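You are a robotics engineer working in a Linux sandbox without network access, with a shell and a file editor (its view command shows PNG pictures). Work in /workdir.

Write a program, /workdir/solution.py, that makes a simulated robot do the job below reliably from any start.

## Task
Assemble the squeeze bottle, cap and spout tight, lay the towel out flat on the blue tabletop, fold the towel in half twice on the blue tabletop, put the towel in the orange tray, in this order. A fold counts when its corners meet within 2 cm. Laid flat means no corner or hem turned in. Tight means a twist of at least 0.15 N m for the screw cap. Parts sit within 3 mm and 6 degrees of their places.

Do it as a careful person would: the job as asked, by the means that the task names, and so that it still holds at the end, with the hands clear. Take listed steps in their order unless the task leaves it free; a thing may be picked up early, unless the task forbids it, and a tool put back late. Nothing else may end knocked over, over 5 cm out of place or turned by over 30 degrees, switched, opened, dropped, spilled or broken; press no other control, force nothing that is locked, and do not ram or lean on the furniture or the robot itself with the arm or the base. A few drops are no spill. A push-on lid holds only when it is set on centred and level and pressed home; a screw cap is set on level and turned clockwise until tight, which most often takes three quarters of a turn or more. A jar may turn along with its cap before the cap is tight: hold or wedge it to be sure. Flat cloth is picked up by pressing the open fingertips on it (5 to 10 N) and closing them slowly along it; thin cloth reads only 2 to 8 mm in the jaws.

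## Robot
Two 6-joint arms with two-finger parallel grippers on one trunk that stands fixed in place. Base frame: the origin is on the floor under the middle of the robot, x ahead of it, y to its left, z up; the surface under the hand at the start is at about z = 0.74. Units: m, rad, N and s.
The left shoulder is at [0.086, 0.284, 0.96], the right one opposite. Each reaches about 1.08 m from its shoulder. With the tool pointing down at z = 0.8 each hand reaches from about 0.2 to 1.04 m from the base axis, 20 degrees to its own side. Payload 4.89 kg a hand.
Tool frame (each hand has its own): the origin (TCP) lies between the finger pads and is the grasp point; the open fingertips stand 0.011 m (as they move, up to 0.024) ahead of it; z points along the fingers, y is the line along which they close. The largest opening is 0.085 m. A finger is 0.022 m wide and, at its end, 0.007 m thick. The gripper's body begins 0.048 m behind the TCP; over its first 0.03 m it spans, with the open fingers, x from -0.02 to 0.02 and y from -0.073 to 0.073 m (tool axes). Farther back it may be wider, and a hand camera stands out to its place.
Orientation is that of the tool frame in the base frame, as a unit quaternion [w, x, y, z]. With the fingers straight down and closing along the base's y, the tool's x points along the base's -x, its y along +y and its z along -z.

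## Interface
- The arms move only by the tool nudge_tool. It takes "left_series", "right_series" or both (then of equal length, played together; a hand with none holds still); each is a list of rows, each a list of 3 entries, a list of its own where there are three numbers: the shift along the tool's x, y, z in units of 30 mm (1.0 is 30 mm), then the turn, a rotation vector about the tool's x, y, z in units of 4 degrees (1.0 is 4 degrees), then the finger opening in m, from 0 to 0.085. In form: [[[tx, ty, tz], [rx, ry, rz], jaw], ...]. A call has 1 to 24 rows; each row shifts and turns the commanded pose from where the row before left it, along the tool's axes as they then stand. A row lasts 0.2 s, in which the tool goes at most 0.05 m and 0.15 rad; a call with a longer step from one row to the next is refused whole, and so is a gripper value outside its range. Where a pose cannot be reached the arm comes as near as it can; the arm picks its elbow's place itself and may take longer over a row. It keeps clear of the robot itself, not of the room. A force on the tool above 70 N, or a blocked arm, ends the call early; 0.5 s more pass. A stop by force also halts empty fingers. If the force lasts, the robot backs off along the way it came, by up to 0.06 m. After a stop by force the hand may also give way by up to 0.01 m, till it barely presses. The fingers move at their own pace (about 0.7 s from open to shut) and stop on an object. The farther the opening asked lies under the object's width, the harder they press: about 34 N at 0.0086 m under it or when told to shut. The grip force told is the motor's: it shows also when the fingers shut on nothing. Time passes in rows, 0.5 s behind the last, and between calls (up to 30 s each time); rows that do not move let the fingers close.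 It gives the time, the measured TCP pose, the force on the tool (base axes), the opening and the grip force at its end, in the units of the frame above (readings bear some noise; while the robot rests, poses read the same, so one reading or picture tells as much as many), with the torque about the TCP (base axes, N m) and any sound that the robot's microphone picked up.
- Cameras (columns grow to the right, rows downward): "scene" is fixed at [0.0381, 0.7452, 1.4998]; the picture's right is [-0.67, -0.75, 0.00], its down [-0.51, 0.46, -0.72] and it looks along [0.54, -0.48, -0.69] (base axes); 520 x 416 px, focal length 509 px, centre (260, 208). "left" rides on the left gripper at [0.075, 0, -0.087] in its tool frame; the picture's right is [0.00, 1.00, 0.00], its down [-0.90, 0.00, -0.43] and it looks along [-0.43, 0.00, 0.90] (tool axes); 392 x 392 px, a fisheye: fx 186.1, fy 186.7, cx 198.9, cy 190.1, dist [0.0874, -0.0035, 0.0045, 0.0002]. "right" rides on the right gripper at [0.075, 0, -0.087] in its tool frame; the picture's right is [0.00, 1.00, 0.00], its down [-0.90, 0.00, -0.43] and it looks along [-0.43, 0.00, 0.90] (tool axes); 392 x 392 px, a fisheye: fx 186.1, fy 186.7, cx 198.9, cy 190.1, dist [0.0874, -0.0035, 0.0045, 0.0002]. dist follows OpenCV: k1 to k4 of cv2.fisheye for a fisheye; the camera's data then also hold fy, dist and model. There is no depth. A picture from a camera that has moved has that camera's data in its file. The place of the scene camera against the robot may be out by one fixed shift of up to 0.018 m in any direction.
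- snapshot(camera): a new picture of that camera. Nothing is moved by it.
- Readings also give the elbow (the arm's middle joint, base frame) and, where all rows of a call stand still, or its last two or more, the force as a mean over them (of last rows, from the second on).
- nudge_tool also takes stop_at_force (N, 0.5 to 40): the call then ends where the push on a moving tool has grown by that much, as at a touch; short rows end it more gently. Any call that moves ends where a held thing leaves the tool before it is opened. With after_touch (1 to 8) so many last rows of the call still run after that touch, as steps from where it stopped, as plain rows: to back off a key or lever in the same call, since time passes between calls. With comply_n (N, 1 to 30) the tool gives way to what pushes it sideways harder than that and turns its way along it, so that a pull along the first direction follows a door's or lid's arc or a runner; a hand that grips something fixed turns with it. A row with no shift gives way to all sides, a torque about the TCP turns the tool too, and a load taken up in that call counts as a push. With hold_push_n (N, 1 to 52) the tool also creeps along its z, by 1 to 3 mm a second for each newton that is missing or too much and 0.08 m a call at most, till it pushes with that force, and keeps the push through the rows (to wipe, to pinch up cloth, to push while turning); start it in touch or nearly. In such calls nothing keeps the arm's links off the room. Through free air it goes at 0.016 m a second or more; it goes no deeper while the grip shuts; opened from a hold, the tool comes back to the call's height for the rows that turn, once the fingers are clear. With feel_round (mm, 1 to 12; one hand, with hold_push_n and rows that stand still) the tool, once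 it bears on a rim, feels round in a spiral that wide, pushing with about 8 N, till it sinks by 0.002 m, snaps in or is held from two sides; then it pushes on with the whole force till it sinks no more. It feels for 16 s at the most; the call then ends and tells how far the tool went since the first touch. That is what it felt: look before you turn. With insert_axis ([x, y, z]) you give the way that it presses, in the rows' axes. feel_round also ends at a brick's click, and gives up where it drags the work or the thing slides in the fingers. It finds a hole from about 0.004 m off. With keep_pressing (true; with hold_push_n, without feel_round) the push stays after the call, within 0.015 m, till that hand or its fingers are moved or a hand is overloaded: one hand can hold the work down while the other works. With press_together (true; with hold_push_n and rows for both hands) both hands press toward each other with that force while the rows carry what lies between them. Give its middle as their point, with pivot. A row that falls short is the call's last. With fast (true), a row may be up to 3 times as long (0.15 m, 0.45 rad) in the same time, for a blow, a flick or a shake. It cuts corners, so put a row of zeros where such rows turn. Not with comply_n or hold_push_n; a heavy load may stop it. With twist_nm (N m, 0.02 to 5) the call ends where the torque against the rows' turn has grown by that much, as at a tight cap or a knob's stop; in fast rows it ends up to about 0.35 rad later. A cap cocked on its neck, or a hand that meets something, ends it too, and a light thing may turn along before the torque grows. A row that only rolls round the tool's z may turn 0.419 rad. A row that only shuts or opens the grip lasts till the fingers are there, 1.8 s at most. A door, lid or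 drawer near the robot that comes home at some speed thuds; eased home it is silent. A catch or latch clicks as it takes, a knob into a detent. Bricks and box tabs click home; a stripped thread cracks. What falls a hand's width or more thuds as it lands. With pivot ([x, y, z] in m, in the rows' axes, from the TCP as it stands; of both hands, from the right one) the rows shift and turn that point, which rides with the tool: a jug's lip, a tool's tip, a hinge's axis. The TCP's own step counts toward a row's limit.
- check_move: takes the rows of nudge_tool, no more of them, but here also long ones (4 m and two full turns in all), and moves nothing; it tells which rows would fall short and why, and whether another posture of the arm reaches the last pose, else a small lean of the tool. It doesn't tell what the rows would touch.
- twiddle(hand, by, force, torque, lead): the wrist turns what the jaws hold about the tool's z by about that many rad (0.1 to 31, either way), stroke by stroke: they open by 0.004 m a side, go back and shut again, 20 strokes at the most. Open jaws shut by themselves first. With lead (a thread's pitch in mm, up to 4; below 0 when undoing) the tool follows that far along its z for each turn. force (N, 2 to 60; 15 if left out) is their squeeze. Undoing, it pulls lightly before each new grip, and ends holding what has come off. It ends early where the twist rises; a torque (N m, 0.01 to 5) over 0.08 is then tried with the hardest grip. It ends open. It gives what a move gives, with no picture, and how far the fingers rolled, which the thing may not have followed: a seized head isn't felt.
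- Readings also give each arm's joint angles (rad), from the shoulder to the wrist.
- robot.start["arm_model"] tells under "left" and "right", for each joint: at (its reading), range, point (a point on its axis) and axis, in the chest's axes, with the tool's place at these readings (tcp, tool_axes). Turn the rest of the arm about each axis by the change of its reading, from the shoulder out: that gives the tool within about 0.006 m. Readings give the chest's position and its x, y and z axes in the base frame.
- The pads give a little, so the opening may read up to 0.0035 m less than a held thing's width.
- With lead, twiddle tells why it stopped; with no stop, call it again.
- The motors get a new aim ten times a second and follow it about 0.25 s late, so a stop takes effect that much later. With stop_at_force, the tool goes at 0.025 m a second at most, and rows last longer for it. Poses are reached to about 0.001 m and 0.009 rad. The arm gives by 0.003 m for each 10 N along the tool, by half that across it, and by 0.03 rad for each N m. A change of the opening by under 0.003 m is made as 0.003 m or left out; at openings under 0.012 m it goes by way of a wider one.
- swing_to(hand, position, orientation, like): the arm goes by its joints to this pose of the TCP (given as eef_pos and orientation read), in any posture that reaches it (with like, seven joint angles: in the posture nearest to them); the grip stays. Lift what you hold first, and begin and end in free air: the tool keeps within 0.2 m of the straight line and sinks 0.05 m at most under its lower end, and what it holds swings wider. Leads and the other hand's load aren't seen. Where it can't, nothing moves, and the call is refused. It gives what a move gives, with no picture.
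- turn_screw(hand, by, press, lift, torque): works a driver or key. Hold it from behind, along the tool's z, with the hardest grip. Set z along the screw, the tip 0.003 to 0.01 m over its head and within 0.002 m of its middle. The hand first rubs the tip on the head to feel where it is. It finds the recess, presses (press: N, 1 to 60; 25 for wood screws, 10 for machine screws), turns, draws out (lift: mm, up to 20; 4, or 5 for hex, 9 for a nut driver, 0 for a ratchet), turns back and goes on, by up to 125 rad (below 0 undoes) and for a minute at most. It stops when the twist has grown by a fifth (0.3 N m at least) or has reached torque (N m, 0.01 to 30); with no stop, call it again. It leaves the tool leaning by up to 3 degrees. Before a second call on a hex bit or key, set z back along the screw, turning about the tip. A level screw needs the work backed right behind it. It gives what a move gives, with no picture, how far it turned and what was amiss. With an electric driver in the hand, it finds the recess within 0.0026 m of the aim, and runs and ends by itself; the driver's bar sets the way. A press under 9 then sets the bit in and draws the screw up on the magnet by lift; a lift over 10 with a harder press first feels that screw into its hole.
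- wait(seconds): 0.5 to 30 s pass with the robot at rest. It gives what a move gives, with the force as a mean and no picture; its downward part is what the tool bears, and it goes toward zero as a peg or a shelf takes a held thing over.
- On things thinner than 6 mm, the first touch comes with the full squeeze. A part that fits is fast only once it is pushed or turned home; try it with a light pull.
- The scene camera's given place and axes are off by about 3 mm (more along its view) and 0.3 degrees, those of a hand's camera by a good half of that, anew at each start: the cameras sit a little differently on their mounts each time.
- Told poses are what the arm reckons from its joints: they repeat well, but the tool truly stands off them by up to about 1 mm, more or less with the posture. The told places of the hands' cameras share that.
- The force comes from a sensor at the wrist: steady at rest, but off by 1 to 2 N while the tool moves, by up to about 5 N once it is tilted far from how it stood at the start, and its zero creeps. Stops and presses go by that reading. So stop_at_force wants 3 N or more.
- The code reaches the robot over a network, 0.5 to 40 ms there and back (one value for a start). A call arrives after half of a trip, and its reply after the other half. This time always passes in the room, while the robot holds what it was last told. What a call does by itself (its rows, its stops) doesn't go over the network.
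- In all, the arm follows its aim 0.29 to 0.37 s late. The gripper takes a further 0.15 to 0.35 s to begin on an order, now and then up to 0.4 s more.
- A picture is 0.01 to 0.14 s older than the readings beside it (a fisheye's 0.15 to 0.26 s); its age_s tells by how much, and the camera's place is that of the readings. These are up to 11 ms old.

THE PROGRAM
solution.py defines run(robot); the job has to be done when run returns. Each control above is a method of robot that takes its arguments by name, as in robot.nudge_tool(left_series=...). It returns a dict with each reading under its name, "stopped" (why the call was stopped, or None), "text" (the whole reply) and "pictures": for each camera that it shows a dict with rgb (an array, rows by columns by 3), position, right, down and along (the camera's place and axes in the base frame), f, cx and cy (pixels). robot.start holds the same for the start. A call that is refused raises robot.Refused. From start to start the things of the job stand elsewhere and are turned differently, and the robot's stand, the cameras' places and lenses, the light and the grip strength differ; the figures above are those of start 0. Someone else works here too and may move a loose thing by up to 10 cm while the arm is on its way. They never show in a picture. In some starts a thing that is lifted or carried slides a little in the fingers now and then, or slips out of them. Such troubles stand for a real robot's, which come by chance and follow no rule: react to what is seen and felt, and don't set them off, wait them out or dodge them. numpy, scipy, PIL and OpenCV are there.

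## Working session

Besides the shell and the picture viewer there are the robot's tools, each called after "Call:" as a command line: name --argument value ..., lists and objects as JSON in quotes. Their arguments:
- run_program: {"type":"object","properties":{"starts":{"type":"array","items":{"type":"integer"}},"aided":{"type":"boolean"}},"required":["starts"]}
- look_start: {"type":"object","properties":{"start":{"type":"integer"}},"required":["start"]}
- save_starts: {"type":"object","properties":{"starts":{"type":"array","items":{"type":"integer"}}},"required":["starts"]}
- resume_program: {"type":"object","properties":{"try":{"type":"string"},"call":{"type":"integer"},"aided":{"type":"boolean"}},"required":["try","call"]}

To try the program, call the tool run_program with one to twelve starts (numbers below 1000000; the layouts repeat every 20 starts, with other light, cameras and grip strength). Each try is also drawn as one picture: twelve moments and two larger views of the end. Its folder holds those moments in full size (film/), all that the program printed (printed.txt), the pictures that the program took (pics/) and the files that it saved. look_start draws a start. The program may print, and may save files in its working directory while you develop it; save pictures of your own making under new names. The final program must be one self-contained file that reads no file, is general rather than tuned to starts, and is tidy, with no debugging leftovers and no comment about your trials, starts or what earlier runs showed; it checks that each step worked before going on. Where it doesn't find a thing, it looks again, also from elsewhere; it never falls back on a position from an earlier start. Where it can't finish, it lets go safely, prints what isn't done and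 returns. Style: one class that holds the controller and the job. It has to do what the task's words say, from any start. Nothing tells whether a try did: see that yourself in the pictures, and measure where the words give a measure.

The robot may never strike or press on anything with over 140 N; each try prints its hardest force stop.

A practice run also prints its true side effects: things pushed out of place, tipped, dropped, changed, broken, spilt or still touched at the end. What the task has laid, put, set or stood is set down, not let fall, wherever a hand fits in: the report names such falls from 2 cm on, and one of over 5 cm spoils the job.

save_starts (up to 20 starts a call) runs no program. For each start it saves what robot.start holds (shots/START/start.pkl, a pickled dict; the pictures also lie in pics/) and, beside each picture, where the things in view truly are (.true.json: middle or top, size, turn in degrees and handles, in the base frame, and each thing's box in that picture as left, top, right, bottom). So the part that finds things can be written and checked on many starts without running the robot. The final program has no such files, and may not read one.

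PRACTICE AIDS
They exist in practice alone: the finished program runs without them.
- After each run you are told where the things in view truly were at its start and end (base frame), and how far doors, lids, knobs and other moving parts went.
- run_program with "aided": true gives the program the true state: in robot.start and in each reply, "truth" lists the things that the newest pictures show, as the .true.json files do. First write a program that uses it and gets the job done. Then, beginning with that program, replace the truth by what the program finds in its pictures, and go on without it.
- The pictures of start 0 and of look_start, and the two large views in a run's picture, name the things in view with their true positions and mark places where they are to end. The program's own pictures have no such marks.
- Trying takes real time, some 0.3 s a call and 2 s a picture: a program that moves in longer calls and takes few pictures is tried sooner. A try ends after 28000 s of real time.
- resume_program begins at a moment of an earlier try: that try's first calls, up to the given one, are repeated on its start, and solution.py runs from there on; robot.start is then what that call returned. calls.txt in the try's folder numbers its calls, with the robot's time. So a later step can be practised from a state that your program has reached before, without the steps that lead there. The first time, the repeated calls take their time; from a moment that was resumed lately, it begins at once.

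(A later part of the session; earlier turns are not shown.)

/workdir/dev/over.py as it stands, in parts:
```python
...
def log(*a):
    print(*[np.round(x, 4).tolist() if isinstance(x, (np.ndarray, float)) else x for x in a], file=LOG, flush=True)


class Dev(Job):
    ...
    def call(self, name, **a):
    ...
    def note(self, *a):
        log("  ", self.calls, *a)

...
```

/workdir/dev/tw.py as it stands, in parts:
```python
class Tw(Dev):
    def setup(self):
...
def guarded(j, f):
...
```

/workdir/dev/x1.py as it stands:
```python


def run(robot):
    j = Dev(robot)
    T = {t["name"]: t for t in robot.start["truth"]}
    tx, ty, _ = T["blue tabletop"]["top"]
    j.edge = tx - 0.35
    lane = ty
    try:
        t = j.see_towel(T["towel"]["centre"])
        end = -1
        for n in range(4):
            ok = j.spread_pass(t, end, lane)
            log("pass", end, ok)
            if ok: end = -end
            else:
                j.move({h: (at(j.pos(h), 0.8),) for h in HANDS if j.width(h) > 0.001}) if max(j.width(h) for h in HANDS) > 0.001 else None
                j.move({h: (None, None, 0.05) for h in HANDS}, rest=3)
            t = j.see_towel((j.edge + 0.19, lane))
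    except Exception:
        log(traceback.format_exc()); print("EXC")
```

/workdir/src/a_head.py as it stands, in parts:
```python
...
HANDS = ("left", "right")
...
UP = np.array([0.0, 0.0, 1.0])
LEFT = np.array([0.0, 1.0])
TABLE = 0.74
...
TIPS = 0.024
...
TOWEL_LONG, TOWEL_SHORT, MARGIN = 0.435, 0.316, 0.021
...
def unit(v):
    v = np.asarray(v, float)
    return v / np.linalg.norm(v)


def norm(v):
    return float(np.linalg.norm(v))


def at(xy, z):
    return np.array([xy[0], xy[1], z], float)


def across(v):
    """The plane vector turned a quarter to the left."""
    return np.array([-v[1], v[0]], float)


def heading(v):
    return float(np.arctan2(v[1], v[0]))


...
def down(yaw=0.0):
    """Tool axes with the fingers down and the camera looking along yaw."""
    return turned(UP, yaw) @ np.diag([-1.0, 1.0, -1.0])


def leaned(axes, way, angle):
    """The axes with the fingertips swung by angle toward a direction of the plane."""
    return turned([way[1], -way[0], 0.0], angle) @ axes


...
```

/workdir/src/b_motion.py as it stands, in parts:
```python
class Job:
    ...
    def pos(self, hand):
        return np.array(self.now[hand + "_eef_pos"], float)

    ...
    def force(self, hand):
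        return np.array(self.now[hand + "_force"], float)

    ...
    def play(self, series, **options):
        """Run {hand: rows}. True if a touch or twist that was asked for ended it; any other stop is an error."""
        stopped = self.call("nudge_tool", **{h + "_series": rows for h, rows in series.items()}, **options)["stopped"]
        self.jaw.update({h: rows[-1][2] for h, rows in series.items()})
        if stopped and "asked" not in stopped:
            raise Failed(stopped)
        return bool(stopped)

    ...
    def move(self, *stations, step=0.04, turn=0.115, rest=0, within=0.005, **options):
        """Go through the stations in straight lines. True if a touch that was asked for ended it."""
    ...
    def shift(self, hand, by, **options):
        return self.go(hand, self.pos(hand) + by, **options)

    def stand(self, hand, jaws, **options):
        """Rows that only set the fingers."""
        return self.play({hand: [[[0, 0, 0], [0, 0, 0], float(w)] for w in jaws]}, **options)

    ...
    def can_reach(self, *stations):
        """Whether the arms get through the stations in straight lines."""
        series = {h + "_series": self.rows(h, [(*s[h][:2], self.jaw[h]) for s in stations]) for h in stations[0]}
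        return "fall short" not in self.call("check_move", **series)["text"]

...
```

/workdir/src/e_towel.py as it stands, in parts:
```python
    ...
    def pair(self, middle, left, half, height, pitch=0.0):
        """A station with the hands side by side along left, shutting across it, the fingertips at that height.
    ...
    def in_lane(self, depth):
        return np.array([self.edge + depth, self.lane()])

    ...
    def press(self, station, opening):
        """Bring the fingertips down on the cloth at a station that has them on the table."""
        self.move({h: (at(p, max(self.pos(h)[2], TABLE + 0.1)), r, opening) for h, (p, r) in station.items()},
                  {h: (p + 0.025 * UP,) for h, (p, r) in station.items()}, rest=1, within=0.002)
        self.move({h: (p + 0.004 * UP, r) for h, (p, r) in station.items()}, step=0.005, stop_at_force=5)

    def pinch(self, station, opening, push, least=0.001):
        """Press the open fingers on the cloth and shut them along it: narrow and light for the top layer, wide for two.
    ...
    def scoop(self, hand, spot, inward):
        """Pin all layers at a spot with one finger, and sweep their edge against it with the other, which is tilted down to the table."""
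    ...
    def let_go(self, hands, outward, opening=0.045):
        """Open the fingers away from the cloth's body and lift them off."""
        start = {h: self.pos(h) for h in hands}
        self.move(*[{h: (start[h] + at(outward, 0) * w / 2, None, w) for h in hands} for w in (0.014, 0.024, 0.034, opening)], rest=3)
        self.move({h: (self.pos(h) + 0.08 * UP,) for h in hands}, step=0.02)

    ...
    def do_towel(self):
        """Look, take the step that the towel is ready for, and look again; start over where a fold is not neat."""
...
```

```bash
cd /workdir; cat dev/mk.sh dev/over.py dev/bt.py dev/tw.py dev/f1.py dev/y8.py dev/fsum.sh dev/mont.py; ls runs/049_start110 | head -50; nproc; free -g
```

```text
#!/bin/bash
# mk.sh x1 -> solution.py = src/*.py + dev/over.py + dev/bt.py + dev/x1.py
cd /workdir; cat src/[a-f]_*.py dev/over.py dev/bt.py dev/tw.py dev/$1.py > solution.py; python3 -m py_compile solution.py; date +%H:%M:%S


import pickle, sys, time, traceback
LOG = open("log.txt", "w")
NAMES = {"bottle": "squeeze bottle", "tube": "dip tube", "cap": "screw cap", "spout": "spout", "seated tube": "dip tube", "tight cap": "screw cap"}


def log(*a):
    print(*[np.round(x, 4).tolist() if isinstance(x, (np.ndarray, float)) else x for x in a], file=LOG, flush=True)


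class Dev(Job):
    n = 0
    truth = {}
    calls = 0
    last = {}

    def call(self, name, **a):
        r = super().call(name, **a)
        self.calls += 1
        for t in r.get("truth") or []:
            self.truth[t["name"]] = t
        if name not in ("snapshot", "check_move"):
            extra = [l for l in r["text"].split("\n") if not l.startswith(("left_", "right_", "time", "chest", "left joints", "right joints", "truth", "stops so"))]
            print(self.calls, name, "t=%.1f" % r["time"], {k: v for k, v in a.items() if "series" not in k},
                  *["| %s %s F%s T%s w%.4f" % (h[0], r[h + "_eef_pos"], r[h + "_force"], r[h + "_wrist_torque"], r[h + "_grip_width"]) for h in HANDS if h + "_series" in a or a.get("hand") == h or name == "wait"],
                  extra, file=open("trace.txt", "a"))
            for l in extra:
                if l.startswith("heard"): log("  ", self.calls, l)
        return r

    def picture(self, hand):
        pic = super().picture(hand)
        pickle.dump(dict(pic=pic, truth=dict(self.truth), hand=hand, pos=self.pos(hand), axes=self.axes(hand), edge=self.edge), open("p%03d.pkl" % self.calls, "wb"))
        for n in ("squeeze bottle", "dip tube", "screw cap", "spout", "dip tube holder"):
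            t = self.truth.get(n)
            if t:
                c = np.array(t["centre"]); old = self.last.get(n)
                if old is not None and (norm(c - old[0]) > 0.0018 or abs(t["tilt"] - old[1]) > 1):
                    rel = self.axes("left").T @ (c - self.pos("left"))
                    log("     ", self.calls, n, c, "tilt", t["tilt"], *(("inhand", (rel * 1000).round(1)) if norm(rel) < 0.09 and self.width("left") < 0.04 else ()))
                    old = None
                if old is None: self.last[n] = (c, t["tilt"])
        return pic

    def note(self, *a):
        log("  ", self.calls, *a)

    def find(self, name, *a, **k):
        f = super().find(name, *a, **k)
        t = self.truth.get(NAMES[name])
        if f.up is not None:
            log(" lying", self.calls, name, f.place, round(np.degrees(heading(f.up))), "base", f.base, "score", float(f.score), t and (t["centre"], t["tilt"]))
        elif t:
            c = np.array(t["centre"][:2]); y = np.radians(t["yaw"])
            if name == "spout": c = c - 0.0085 * np.array([np.cos(y), np.sin(y)])
            log(" locate", self.calls, name, self.parts if name == "bottle" else "", "err", ((f.place - c) * 1000).round(1))
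        return f

    def cap_is_down(self, place):
        z = super().cap_is_down(place); log("  cap down", z); return z

    def feel_in(self):
        z = self.foot_height(); super().feel_in()
        log("  feel", self.calls, z, self.foot_height(), [l for l in self.now["text"].split("\n") if not l.startswith(("left", "right", "time", "chest", "truth"))])

    def side_axes(self, *a):
        r = super().side_axes(*a); log("  side", round(np.degrees(heading(r[:2, 2])))); return r

    def survey(self, *a, **k):
        super().survey(*a, **k)
        log(" survey", self.calls, "edge", self.edge, "tray", self.places["tray"].middle, {k: np.round(v, 3).tolist() for k, v in self.leads.items()})
        cv2.imwrite("things%03d.png" % self.calls, self.map.things.astype(np.uint8) * 255)

    def calibrate(self, *a):
        super().calibrate(*a)
        log(" mount", self.mount["left"] * 1000)

    def draw(self, view, name, pts=(), rim=None, text="", crop=None, corners=True):
        o = view.rgb[..., ::-1].copy()
        px = lambda p: (int((view.xy[0, 0, 1] - p[1]) / view.cell), int((view.xy[0, 0, 0] - p[0]) / view.cell))
        if rim is not None:
            for p in rim[::4]: o[px(p)[1], px(p)[0]] = (0, 255, 255)
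        for p in pts: cv2.drawMarker(o, px(p), (255, 0, 0), cv2.MARKER_CROSS, 12, 1)
        if "towel" in self.truth and corners:
            for p in self.truth["towel"]["own_corners"]: cv2.circle(o, px(p), 4, (0, 200, 0), 1)
        if crop: o = o[crop[0]:-crop[0], crop[1]:-crop[1]].copy()
        cv2.putText(o, text, (130, 14), 0, 0.45, (0, 255, 255))
        cv2.imwrite(name + ".png", o)


def helpers(j, h="left"):
    last = {}
    def tell(tag):
        pic = j.picture(h)
        cv2.imwrite("s%03d_%s.png" % (j.calls, tag), pic["rgb"][..., ::-1])
        log(tag, j.calls, "pos", j.pos(h), "w", j.width(h), "F", j.force(h), "T", j.now["left_wrist_torque"], "q6", j.now["left_joint angles"][-1], j.now.get("stopped") or "")
        for n in ("squeeze bottle", "dip tube", "screw cap", "spout", "dip tube holder"):
            t = j.truth.get(n)
            if t:
                d = [v for k, v in t.items() if k not in ("name", "box", "size")]
                if last.get(n) != d: log("     ", n, d)
                last[n] = d
    def exact(p, R, jaw=None):
        j.go(h, p, R, jaw, rest=2)
        if norm(j.pos(h) - p) > 0.0004: j.go(h, p, R, rest=2)
    return tell, exact


class Tw(Dev):
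    def setup(self):
        T = {t["name"]: t for t in self.robot.start["truth"]}
        self.truth.update(T)
        if "blue tabletop" not in T or "tray" not in T:
            self.call("snapshot", camera="scene")
            T = self.truth
        tx, ty, _ = T["blue tabletop"]["top"]
        self.edge = tx - 0.36
        self.places["tray"] = SimpleNamespace(middle=np.array([tx - .11, ty - .365]), axis=np.array([1., 0]), length=.3, width=.225, height=.035)
        if "dip tube holder" in T:
            t = T["dip tube holder"]; y = np.radians(t["yaw"])
            self.places["holder"] = SimpleNamespace(middle=np.array(t["centre"][:2]), axis=np.array([np.cos(y), np.sin(y)]), length=.084, width=.052, height=.05)

    def note(self, *a):
        log("  ", self.calls, *a)

    def see_towel(self, *a, **k):
        t = super().see_towel(*a, **k)
        if t:
            tr = self.truth.get("towel")
            c = t.corners
            text = ""
            if tr:
                own = np.array(tr["own_corners"])
                gaps = [round(norm(own[i] - own[k]) * 1000) for i in range(4) for k in range(i) if norm(own[i] - own[k]) < .1]
                text = "%s %s %s" % (tr.get("lies_open"), tr.get("top_z"), gaps)
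                log("see", self.calls, "t", round(self.now["time"]), text, ((own - own.mean(0)) * 1000).round().astype(int).tolist() if len(gaps) == 6 else own[:, 2])
            self.draw(t.view, "m%03d" % self.calls, c.values(), None, text, (195, 110))
        return t

    def shot(self, tag=""):
        pic = self.call("snapshot", camera="scene")["pictures"]["scene"]
        cv2.imwrite("s%03d%s.png" % (self.calls, tag), pic["rgb"][..., ::-1])


def guarded(j, f):
    try:
        f()
    except Exception:
        log('EXC', traceback.format_exc().split(chr(10))[-2], [f.name + ':%d' % f.lineno for f in traceback.extract_tb(sys.exc_info()[2])])
    j.cap = 1e9
    j.call("snapshot", camera="scene")


def peek(j, hand, spot, toward, tag, dist=0.07):
    R = leaned(down(heading(toward)), toward, np.radians(35))
    p = at(spot, TABLE + 0.06) - at(toward, 0) * dist
    j.move({hand: (at(p, TABLE + 0.15), R, OPEN)}, {hand: (p,)}, rest=1)
    pic = j.picture(hand)
    cv2.imwrite("k%03d%s.png" % (j.calls, tag), pic["rgb"][..., ::-1])
    log(" peek", tag, j.calls, j.now["time"], j.truth["towel"]["own_corners"], j.truth["towel"]["top_z"])


class Stop(Exception):
    pass


class F1(Tw):
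    cap = 800

    def find_towel(self, expected):
        t = super().find_towel(expected)
        if self.now["time"] - self.robot.start["time"] > self.cap: raise Stop("cap")
        return t

    def survey(self):
        if self.now["time"] - self.robot.start["time"] > self.cap: raise Stop("cap")
        super().survey()

    def do_bottle(self):
        super().do_bottle()
        log("BOTTLE", self.calls, self.now["time"], self.done, self.tight, [(self.truth[n]["centre"], self.truth[n]["tilt"]) for n in ("squeeze bottle", "dip tube", "screw cap", "spout") if n in self.truth])

    def fold_across(self, towel):
        super().fold_across(towel)
        self.cap = min(self.cap, self.now["time"] + 70) if self.cap == 800 else self.cap


def run(robot):
    j = F1(robot)
    def f():
        j.run()
        log("END", j.now["time"], j.done)
    guarded(j, f)


class Stop(Exception):
    pass


class T2(Tw):
    cap = 430
    def find_towel(self, expected):
        t = super().find_towel(expected)
        if self.now["time"] - self.robot.start["time"] > self.cap: raise Stop("cap")
        return t

    def fold_across(self, towel):
        super().fold_across(towel)
        self.cap = min(self.cap, self.now["time"] + 20)

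    def lay(self, half, path, **k):
        if False:
            log("  reach", self.can_reach(*[self.pair(self.in_lane(d), LEFT, half, h, p) for d, a, h, p in path]))
        super().lay(half, path, **k)


def run(robot):
    j = T2(robot); j.setup()
    def f():
        j.do_towel()
        log("END", j.now["time"])
    guarded(j, f)
#!/bin/bash
# one compact block a start: bottle mishaps, then one line a look at the towel
for d in runs/$1_start${2:-*}; do echo "== ${d##*start}"; sed '/^BOTTLE/,$d' $d/log.txt | grep -E 'mishap|lying|feel|False|EXC' | cut -c1-130; sed -n '/^BOTTLE/,$p' $d/log.txt | grep -vE '^ *(locate|mount|survey)|tilt' | sed -E 's/np.float64//g; s/\[0\.[67][0-9]*, 0\.[67][0-9]*, 0\.[67][0-9]*, 0\.[67][0-9]*\]//; s/^ +[0-9]* ?//; s/folds None.*/-/; s/0\.00([0-9]+)/.\1/g; s/pinched /p/; s/ None//; s/\[.guarded.*//; s/ \[\] */ /; s/^(BOTTLE [0-9]+ [0-9.]+).*/\1/; s/ \[\[.*\]\]$//; s/hang /h/; s/slack (-?0\.[0-9]{0,3})[0-9]*/s\1/; s/True/T/g; s/False/F/g' | tr '\n' ';' | sed 's/;see /\n/g' | cut -c1-200; echo; done
import sys
from PIL import Image, ImageDraw
# usage: mont.py out cols scale [crop l,t,r,b or -] files...
out, cols, scale, crop = sys.argv[1], int(sys.argv[2]), float(sys.argv[3]), sys.argv[4]
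ims = []
for f in sys.argv[5:]:
    im = Image.open(f).convert("RGB")
    if crop != "-": im = im.crop(tuple(map(int, crop.split(","))))
    im = im.resize((int(im.width * scale), int(im.height * scale)), Image.BICUBIC)
    p = f.split("/")
    ImageDraw.Draw(im).text((3, 3), (p[1] + " " if len(p) > 2 else "") + p[-1][:-4], fill=(255, 255, 0))
    ims.append(im)
w, h = max(i.width for i in ims), max(i.height for i in ims)
W = Image.new("RGB", (w * cols, h * ((len(ims) + cols - 1) // cols)))
for k, im in enumerate(ims): W.paste(im, ((k % cols) * w, (k // cols) * h))
W.save(out)
calls.txt
film
film.png
log.txt
m134.png
m149.png
m162.png
m176.png
m185.png
m197.png
m213.png
m228.png
m241.png
p002.pkl
p003.pkl
p005.pkl
p006.pkl
p008.pkl
p009.pkl
p012.pkl
p014.pkl
p016.pkl
p028.pkl
p029.pkl
p031.pkl
p032.pkl
p034.pkl
p035.pkl
p038.pkl
p040.pkl
p042.pkl
p044.pkl
p046.pkl
p048.pkl
p050.pkl
p052.pkl
p061.pkl
p074.pkl
p076.pkl
p078.pkl
p086.pkl
p092.pkl
p108.pkl
p110.pkl
p118.pkl
p132.pkl
p134.pkl
p149.pkl
p162.pkl
p176.pkl
2
               total        used        free      shared  buff/cache   available
Mem:               3           0           3           0           0           3
Swap:              0           0           0
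```

```bash
cd /workdir; sh dev/fsum.sh 049 110; sh dev/fsum.sh 049 116; sh dev/fsum.sh 049 111; python3 dev/mont.py tmp/a.png 3 0.9 40,0,580,410 runs/049_start110/m185.png runs/049_start110/m197.png runs/049_start110/m213.png runs/049_start116/m173.png runs/049_start116/m189.png runs/049_start111/m204.png; awk '$1>=197 && $1<=213' runs/049_start110/trace.txt | cut -c1-330
```

```text
== 110
   22 mishap stopped in row 8 (left hand): the held thing left the tool; the commanded pose is now the measured one
BOTTLE 132 288.0
134 t 292 0.28 0.805 [87] ;-;h-1 F;p[.17, .61];s0.033
149 t 339 0.81 0.765 ;-;h1 F;p[.23, .4];slack .55
162 t 381 0.9 0.769 ;-;h-1 T;p[.27, .23];slack -.12;mishap a pose is out of reach
176 t 422 0.9 0.746 ;-;slide
185 t 443 1.0 0.745 ;folds 0 0.3238 0.449 0.9807 .92;p[.23, .23]
197 t 475 0.52 0.755 [7, 5] ;folds 1 0.1672 0.458 0.9598 0.0129;sense 1;p[.44, .32]
213 t 526 0.3 0.77 [5, 27, 77, 82] ;-;h1 F;p[.21, .53];s0.105
228 t 577 0.3 0.805 [81] ;-;h-1 F;p[.44, .57];slack .15
241 t 619 0.96 0.761 ;EXC <run_path>.Stop: cap ;

== 116
BOTTLE 108 237.9
110 t 242 0.27 0.805 [77, 74] ;-;h-1 F;p[.2, .56];s0.069
124 t 285 0.59 0.775 ;-;h1 F;p[.24, .24];s0.047
137 t 323 0.87 0.77 ;-;h-1 T;p[.24, .24];slack -.06
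152 t 362 0.87 0.746 ;-;slide
161 t 383 0.99 0.745 ;folds 0 0.324 0.445 0.9796 0.0104;p[.24, .24]
173 t 415 0.5 0.756 [9, 10] ;folds 1 0.167 0.457 0.9574 0.0134;sense 1;p[.36, .36]
189 t 465 0.29 0.768 [81, 79, 7, 8, 74, 72];-;h1 F;p[.24, .52];s0.099
203 t 510 0.4 0.77 [57, 52] ;-;h-1 F;p[.4, .32];s-0.038
216 t 556 0.52 0.778 ;EXC <run_path>.Stop: cap ;

== 111
BOTTLE 116 248.4
118 t 253 0.23 0.806 [89, 81] ;-;h-1 F;p[.48, .52];s0.081
132 t 294 0.51 0.779 ;-;h1 F;p[.24, .24];s0.039
145 t 337 0.89 0.772 ;-;h-1 F;p[.2, .2];s0.014
157 t 370 0.88 0.769 ;-;h1 T;p[.24, .24];slack -.43
170 t 412 0.91 0.768 ;-;h-1 T;p[.24, .24];slack -.11
184 t 462 0.85 0.744 ;-;slide
193 t 482 1.0 0.744 ;folds 0 0.3218 0.4481 0.9806 .89;p[.24, .24]
204 t 513 0.52 0.755 [5, 7] ;folds 1 0.166 0.455 0.9597 0.011;sense 1;p[.36, .88];mishap a pose is out of reach
219 t 560 0.24 0.78 [9, 74, 66, 72, 64, 7];-;h1 F;p[.24, .16];s0.067
233 t 598 0.77 0.77 ;-;h-1 F;p[.24, .2];s0.038
246 t 636 0.7 0.765 ;-;h1 F;p[.2, .2];s0.062
260 t 679 0.87 0.761 ;-;h-1 F right;p[.24, .2];s0.059
275 t 727 0.62 0.768 ;-;h1 F;p[.16, 0.0];p[.16, 0.0];p[.16, 0.0];mishap the towel is not in the fingers
285 t 770 0.62 0.765 ;-;h1 F;p[.28, 0.0];p[.28, .12];s0.065;mishap the towel is not in the fingers
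302 t 833 0.38 0.776 ;EXC <run_path>.Stop: cap ;

199 nudge_tool t=480.7 {} | l [0.557, 0.1482, 0.8934] F[-0.3, -1.0, -0.2] T[0.16, -0.02, 0.0] w0.0853 | r [0.4116, 0.0308, 0.8925] F[-0.1, -0.6, -0.8] T[0.07, 0.01, -0.02] w0.0853 []
200 nudge_tool t=482.1 {} | l [0.585, 0.0901, 0.8833] F[0.6, -1.0, -1.0] T[0.14, 0.12, 0.01] w0.0853 | r [0.383, 0.0863, 0.8842] F[-0.7, -0.2, -0.8] T[0.0, -0.08, 0.0] w0.0853 []
201 nudge_tool t=484.0 {} | l [0.5466, 0.0898, 0.7888] F[1.1, 0.0, -0.8] T[0.01, 0.18, 0.01] w0.0483 | r [0.4218, 0.0868, 0.7889] F[-0.1, -0.6, -1.2] T[0.03, -0.01, 0.01] w0.0483 []
202 nudge_tool t=485.7 {'stop_at_force': 5} | l [0.5462, 0.0901, 0.7679] F[0.4, -1.4, -0.2] T[0.2, 0.05, -0.01] w0.0483 | r [0.4222, 0.0873, 0.768] F[-0.4, -0.1, -0.5] T[0.01, -0.04, -0.01] w0.0483 []
203 nudge_tool t=497.4 {'hold_push_n': 9} | l [0.5459, 0.0887, 0.7664] F[0.9, -0.4, 8.5] T[0.04, 0.06, 0.01] w0.0044 | r [0.423, 0.0879, 0.767] F[-1.4, -0.1, 9.6] T[0.03, -0.02, 0.0] w0.0032 []
204 nudge_tool t=502.9 {} | l [0.4953, 0.121, 0.9972] F[0.5, -1.4, -1.2] T[0.15, 0.23, -0.05] w0.0040 | r [0.3873, 0.0565, 0.9972] F[0.3, 0.4, -0.3] T[0.01, -0.07, -0.03] w0.0032 []
205 nudge_tool t=506.8 {} | l [0.3541, 0.1502, 1.002] F[1.6, -1.4, -2.1] T[0.16, 0.24, -0.05] w0.0040 | r [0.3537, 0.0257, 1.0012] F[-1.1, 0.6, -0.4] T[-0.06, -0.13, -0.04] w0.0032 []
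206 nudge_tool t=509.3 {} | l [0.2433, 0.1505, 1.001] F[1.3, -0.9, -1.6] T[0.09, 0.21, -0.04] w0.0040 | r [0.2437, 0.0259, 1.0021] F[-1.1, 1.0, -1.1] T[-0.07, -0.11, -0.05] w0.0032 []
207 nudge_tool t=514.9 {} | l [0.4242, 0.1499, 0.8257] F[0.9, -1.3, -1.5] T[0.11, 0.29, -0.07] w0.0040 | r [0.424, 0.0252, 0.8251] F[-0.6, 0.8, -0.5] T[-0.05, -0.06, 0.01] w0.0032 []
208 nudge_tool t=518.0 {} | l [0.5718, 0.1512, 0.7744] F[1.6, -1.9, -1.6] T[0.12, 0.32, -0.14] w0.0040 | r [0.5717, 0.0258, 0.7746] F[-0.5, 0.6, 0.3] T[0.05, -0.09, -0.02] w0.0032 []
209 nudge_tool t=520.1 {} | l [0.5873, 0.151, 0.7749] F[2.1, -0.2, -2.5] T[0.02, 0.44, -0.09] w0.0304 | r [0.587, 0.0263, 0.7745] F[-0.1, 0.7, -0.8] T[-0.05, 0.03, 0.09] w0.0304 []
210 nudge_tool t=521.6 {} | l [0.5875, 0.1513, 0.8545] F[2.6, -1.1, -2.0] T[0.14, 0.46, -0.17] w0.0304 | r [0.587, 0.026, 0.8544] F[-0.6, 0.6, -1.2] T[-0.02, 0.0, 0.06] w0.0304 []
211 nudge_tool t=522.7 {} | l [0.5873, 0.1511, 0.9105] F[2.2, -1.0, -1.9] T[0.12, 0.39, -0.17] w0.0304 | r [0.5871, 0.0261, 0.9107] F[-0.3, 0.0, -0.8] T[0.03, 0.01, 0.02] w0.0304 []
212 nudge_tool t=526.5 {} | l [0.401, 0.5201, 1.0411] F[1.5, -0.4, -0.3] T[0.08, 0.22, 0.02] w0.0853 | r [0.5689, 0.0882, 1.019] F[-0.2, -0.1, -1.4] T[0.0, -0.01, -0.03] w0.0853 []
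```

View /workdir/tmp/a.png

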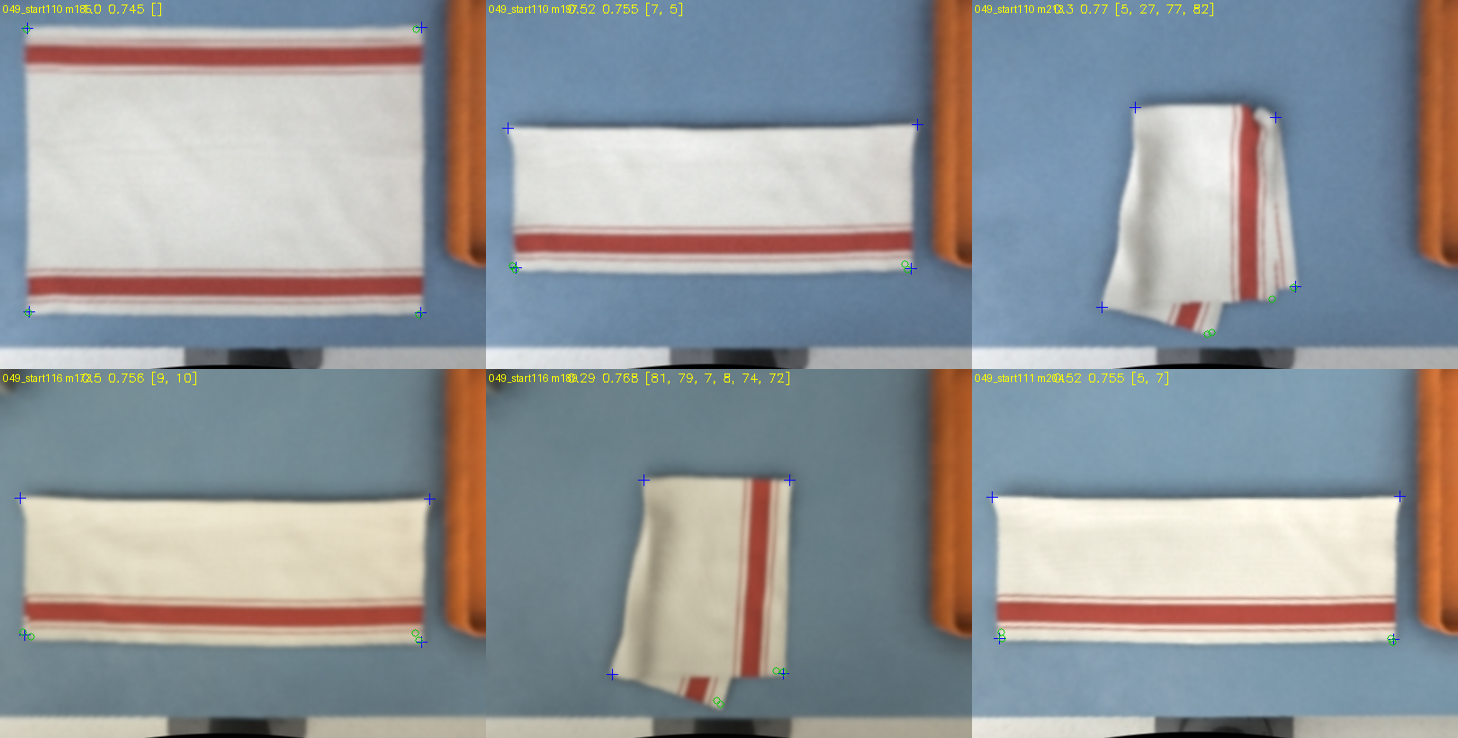

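```bash
cd /workdir; for s in 101 102 104 105 107 108 119; do grep '^see' runs/049_start$s/log.txt | tail -2; ls runs/049_start$s/m*.png | tail -2 >> tmp/list.txt; done; python3 dev/mont.py tmp/a.png 6 0.85 150,20,450,380 $(tail -14 tmp/list.txt); rm tmp/list.txt; grep -h 'edge' runs/049_start1*/log.txt | grep 'survey 10' | cut -c1-60
```

```text
see 199 t 506 0.25 0.76 [6, 7, 7, 6, 8, 3] [[3, 1, -3], [-1, 5, -1], [-2, -3, 1], [1, -3, 2]]
see 217 t 555 0.26 0.764 [8, 10, 5, 19, 11, 12] [[4, -7, -3], [1, 0, -1], [-2, -2, 2], [-2, 10, 2]]
see 197 t 477 0.26 0.762 [6, 10, 5, 9, 6, 2] [[3, -5, -2], [2, 1, -1], [-3, 2, 1], [-2, 1, 3]]
see 213 t 523 0.26 0.757 [5, 7, 4, 10, 7, 3] [[1, -5, -3], [2, -1, -1], [-1, 1, 1], [-1, 4, 2]]
see 232 t 583 0.26 0.76 [12, 10, 3, 8, 5, 2] [[4, -6, -1], [-2, 4, -1], [-2, 2, 1], [-1, 0, 2]]
see 250 t 632 0.25 0.771 [6, 8, 4, 19, 13, 13] [[-1, -7, -3], [-1, -1, -2], [-3, -1, 2], [4, 10, 4]]
see 230 t 652 0.27 0.755 [5, 6, 3, 7, 5, 2] [[2, -3, -3], [1, 3, -1], [-1, 1, 1], [-1, -1, 3]]
see 246 t 698 0.27 0.768 [6, 15, 9, 25, 20, 11] [[3, -11, -1], [1, -6, 1], [-2, 3, 1], [-2, 14, 1]]
see 194 t 503 0.26 0.756 [6, 4, 5, 5, 6, 2] [[1, -2, -2], [0, 4, -1], [-1, -1, 1], [-1, -1, 3]]
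see 212 t 552 0.26 0.759 [6, 6, 5, 9, 5, 4] [[2, -4, -2], [1, 2, -1], [-1, -1, 2], [-3, 3, 2]]
see 204 t 504 0.26 0.762 [7, 6, 2, 6, 5, 3] [[3, -2, -2], [-1, 3, 0], [-1, 1, 1], [0, -1, 3]]
see 223 t 554 0.26 0.777 [6, 16, 9, 40, 34, 27] [[2, -15, -3], [0, -9, -2], [-4, -1, 1], [2, 25, 2]]
see 222 t 529 0.27 0.753 [2, 7, 5, 7, 5, 5] [[2, 0, -3], [1, 0, -1], [-4, 1, 1], [-1, -2, 3]]
see 240 t 577 0.26 0.757 [2, 8, 6, 9, 8, 2] [[3, -3, -3], [3, -2, -1], [-2, 1, 1], [-2, 2, 3]]
 survey 10 edge 0.4112 tray [0.6587, -0.4162] {'tube': [], '
 survey 10 edge 0.3612 tray [0.61, -0.3625] {'tube': [], 'ca
 survey 10 edge 0.3112 tray [0.5625, -0.3162] {'tube': [], '
 survey 10 edge 0.3087 tray [0.5575, -0.3137] {'tube': [], '
 survey 10 edge 0.3112 tray [0.5612, -0.3612] {'tube': [], '
 survey 10 edge 0.4112 tray [0.66, -0.3137] {'tube': [], 'ca
 survey 10 edge 0.3137 tray [0.5625, -0.2675] {'tube': [], '
 survey 10 edge 0.4137 tray [0.66, -0.2638] {'tube': [], 'ca
 survey 10 edge 0.4112 tray [0.6587, -0.4125] {'tube': [], '
 survey 10 edge 0.3112 tray [0.56, -0.2688] {'tube': [], 'ca
 survey 107 edge 0.3112 tray [0.56, -0.2675] {'tube': [], 'c
 survey 10 edge 0.3112 tray [0.56, -0.3162] {'tube': [], 'ca
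```

View /workdir/tmp/a.png

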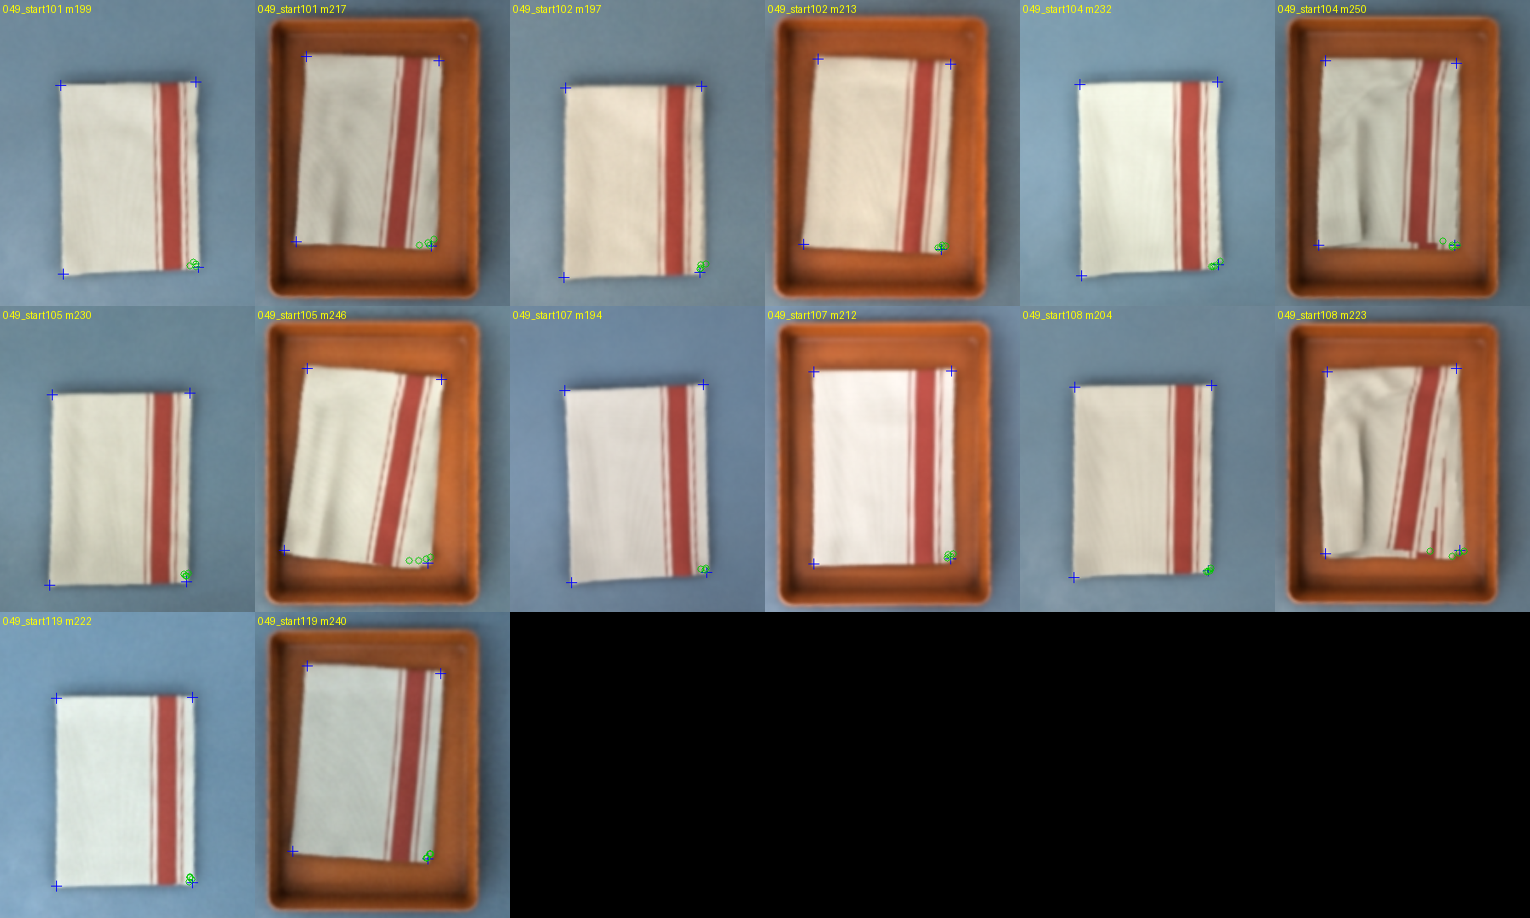

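```bash
cd /workdir
python3 - <<'E'
import pickle
d=pickle.load(open('/workdir/runs/049_start108/p223.pkl','rb'))
print(d['truth']['towel']); print(d['truth']['tray'])
E
cat > dev/w1.py <<'E'


class Stop(Exception):
    pass


class W1(Tw):
    cap = 330

    def find_towel(self, expected):
        t = super().find_towel(expected)
        if self.now["time"] - self.robot.start["time"] > self.cap: raise Stop("cap")
        return t

    def track(self, tag, hands=HANDS, cam="right"):
        pic = self.call("snapshot", camera=cam)["pictures"][cam]
        cv2.imwrite("h%03d%s.png" % (self.calls, tag), pic["rgb"][..., ::-1])
        tips = np.mean([self.pos(h) + TIPS * self.axes(h)[:, 2] for h in hands], axis=0)
        log("  track", tag, self.calls, ((np.array(self.truth["towel"]["own_corners"]) - tips) * 1000).round().astype(int).tolist())

    def iron(self, towel):
        c = towel.corners
        along = unit(c[1, 1] - c[1, -1])
        middle = (c[1, 1] + c[1, -1]) / 2 + 0.012 * across(along)
        for k, half in enumerate((0.175, 0.145, 0.115, 0.085, 0.059)):
            station = self.pair(middle, along, half, 0.0)
            if k == 0:
                self.move({h: (at(p, max(self.pos(h)[2], TABLE + 0.1)), r, 0.0) for h, (p, r) in station.items()})
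            else:
                self.move({h: (self.pos(h) + 0.02 * UP,) for h in HANDS}, within=1)
            self.move({h: (p + 0.022 * UP, r) for h, (p, r) in station.items()}, {h: (p + 0.006 * UP, r) for h, (p, r) in station.items()})
            self.play({h: [[[0, 0, 0], [0, 0, 0], 0.0]] * 5 for h in HANDS}, hold_push_n=10)
        self.move({h: (self.pos(h) + 0.06 * UP,) for h in HANDS}, step=0.02)

    def fold_across(self, towel):
        self.cap = 1e9
        if self.variant % 2:
            self.iron(towel)
            towel = self.find_towel(towel.middle)
        half, length = 0.059, TOWEL_LONG / 2 - 0.02
        for sense in (1, -1):
            middle = np.mean(list(towel.corners.values()), axis=0) + 0.005 * towel.far + sense * 0.003 * towel.left
            angle = np.pi / 2 - sense * (np.pi / 2 - max(0.02, np.arctan2(sense * towel.far[1], towel.far[0])))
            lines = [np.array([np.cos(a), np.sin(a)]) for a in np.linspace(angle, np.pi / 2, 7)]
            approach = [self.pair(middle, LEFT, 0.2, 0.15), self.pair(middle, lines[0], 0.1, 0.12)]
            grip = self.pair(middle, lines[0], half, 0.0)
            turn = [self.pair(p, line, half, length + 0.04) for p, line in zip(np.linspace(middle, self.in_lane(0.04), 7), lines)]
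            if self.can_reach(*approach, grip, *turn):
                break
        self.note("sense", sense)
        self.move(*approach)
        self.pinch(grip, 0.048, 9, least=0.003)
        self.move(turn[0], step=0.015, turn=0.08)
        self.track("lift")
        self.move(*turn[1:], step=0.015, turn=0.08)
        self.track("turned")
        path = [(-0.07, length + 0.04, 0), (-0.07, 0.10, 0.15), (-0.02, 0.05, 0.45), (0.04, 0.035, 0.5), (0.15, 0.03, 0.55), (0.245, 0.016, 0.62)]
        st = [self.pair(self.in_lane(d), LEFT, half, h, p) for d, h, p in path]
        log("  reach", self.can_reach(*st))
        self.move(st[0], step=0.025, rest=4)
        self.track("front")
        self.track("front", cam="left")
        self.track("front", cam="scene")
        self.move(st[1], step=0.014)
        self.track("low")
        self.move(*st[2:4], step=0.014)
        self.track("edge")
        self.move(*st[4:], step=0.014)
        self.let_go(HANDS, (1, 0), 0.03)
        self.cap = self.now["time"] + 20

    def put_in_tray(self, towel):
        hand, tray, c = "right", self.places["tray"], towel.corners
        inward = across(unit(c[1, 1] - c[1, -1]))
        spot = (c[1, 1] + c[1, -1]) / 2 + 0.028 * inward
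        self.scoop(hand, spot, inward)
        axes = down(heading(across(-tray.axis)))
        edge = min(-0.18, (self.edge - tray.middle[0]) / tray.axis[0])
        path = [(edge - 0.07, 0.25, 0), (edge - 0.07, 0.08, 0.3), (edge + 0.02, 0.045, 0.2), (-0.175, 0.085, 0.1), (-0.13, 0.085, 0),
                (-0.07, 0.05, 0), (0.06, 0.04, 0), (0.083, 0.018, 0)]
        poses = [(at(tray.middle + along * tray.axis, TABLE + height), leaned(axes, -tray.axis, pitch)) for along, height, pitch in path]
        stations = [{hand: (tips - TIPS * r[:, 2], r)} for tips, r in poses]
        self.move({hand: (at(spot + 0.10 * inward, TABLE + TIPS + 0.185),)}, step=0.018)
        self.track("raised", [hand])
        self.move({hand: (at(spot + 0.12 * inward, TABLE + TIPS + 0.25),)}, step=0.018)
        self.track("hung", [hand])
        self.move(stations[0], step=0.018, rest=3)
        self.track("front", [hand])
        self.track("front", [hand], "scene")
        self.move(*stations[1:3], step=0.012)
        self.track("edge", [hand])
        self.move(*stations[3:6], step=0.012)
        self.track("rim", [hand])
        self.move(*stations[6:], step=0.012)
        self.let_go([hand], tray.axis, 0.04)
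        self.cap = 1e9
        for push in (2, 4):
            self.find_towel(tray.middle)
            own = np.array(self.truth["towel"]["own_corners"])
            top = own[own[:, 1].argmax()]
            way = own[own[:, 1].argmin()][:2] - top[:2]
            if way[1] > -0.012:
                break
            self.stroke(top[:2] + [0.025, 0.03], [0, way[1] + 0.003], push)
        else:
            self.find_towel(tray.middle)
        raise Stop("done")

    def stroke(self, spot, way, push):
        hand = "right"
        self.press({hand: (at(spot, TABLE + 0.008 + TIPS), down())}, 0.0)
        self.stand(hand, [0.0] * 4, hold_push_n=push)
        log("  stroke", push, way[1], self.pos(hand), self.force(hand))
        count = int(np.ceil(norm(way) / 0.003))
        self.play({hand: [[(self.axes(hand).T @ at(way, 0) / count / 0.03).tolist(), [0, 0, 0], 0.0]] * count}, hold_push_n=push)
        self.shift(hand, 0.06 * UP, step=0.02)


def run(robot):
    import os
    j = W1(robot); j.setup()
    j.variant = int(os.getcwd().split("start")[-1])
    def f():
        j.do_towel()
        log("END", j.now["time"])
    guarded(j, f)
E
sh dev/mk.sh w1
```

```text
{'name': 'towel', 'centre': [0.66, -0.314, 0.749], 'corners': [[0.552, -0.241, 0.749], [0.557, -0.398, 0.745], [0.769, -0.389, 0.758], [0.765, -0.237, 0.756]], 'top_z': 0.777, 'own_corners': [[0.557, -0.398, 0.745], [0.555, -0.392, 0.746], [0.551, -0.384, 0.749], [0.557, -0.358, 0.75]], 'lies_open': 0.26}
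{'name': 'tray', 'top': [0.66, -0.315, 0.744], 'size': [0.219, 0.294], 'yaw': -90.0}
12:54:55
```

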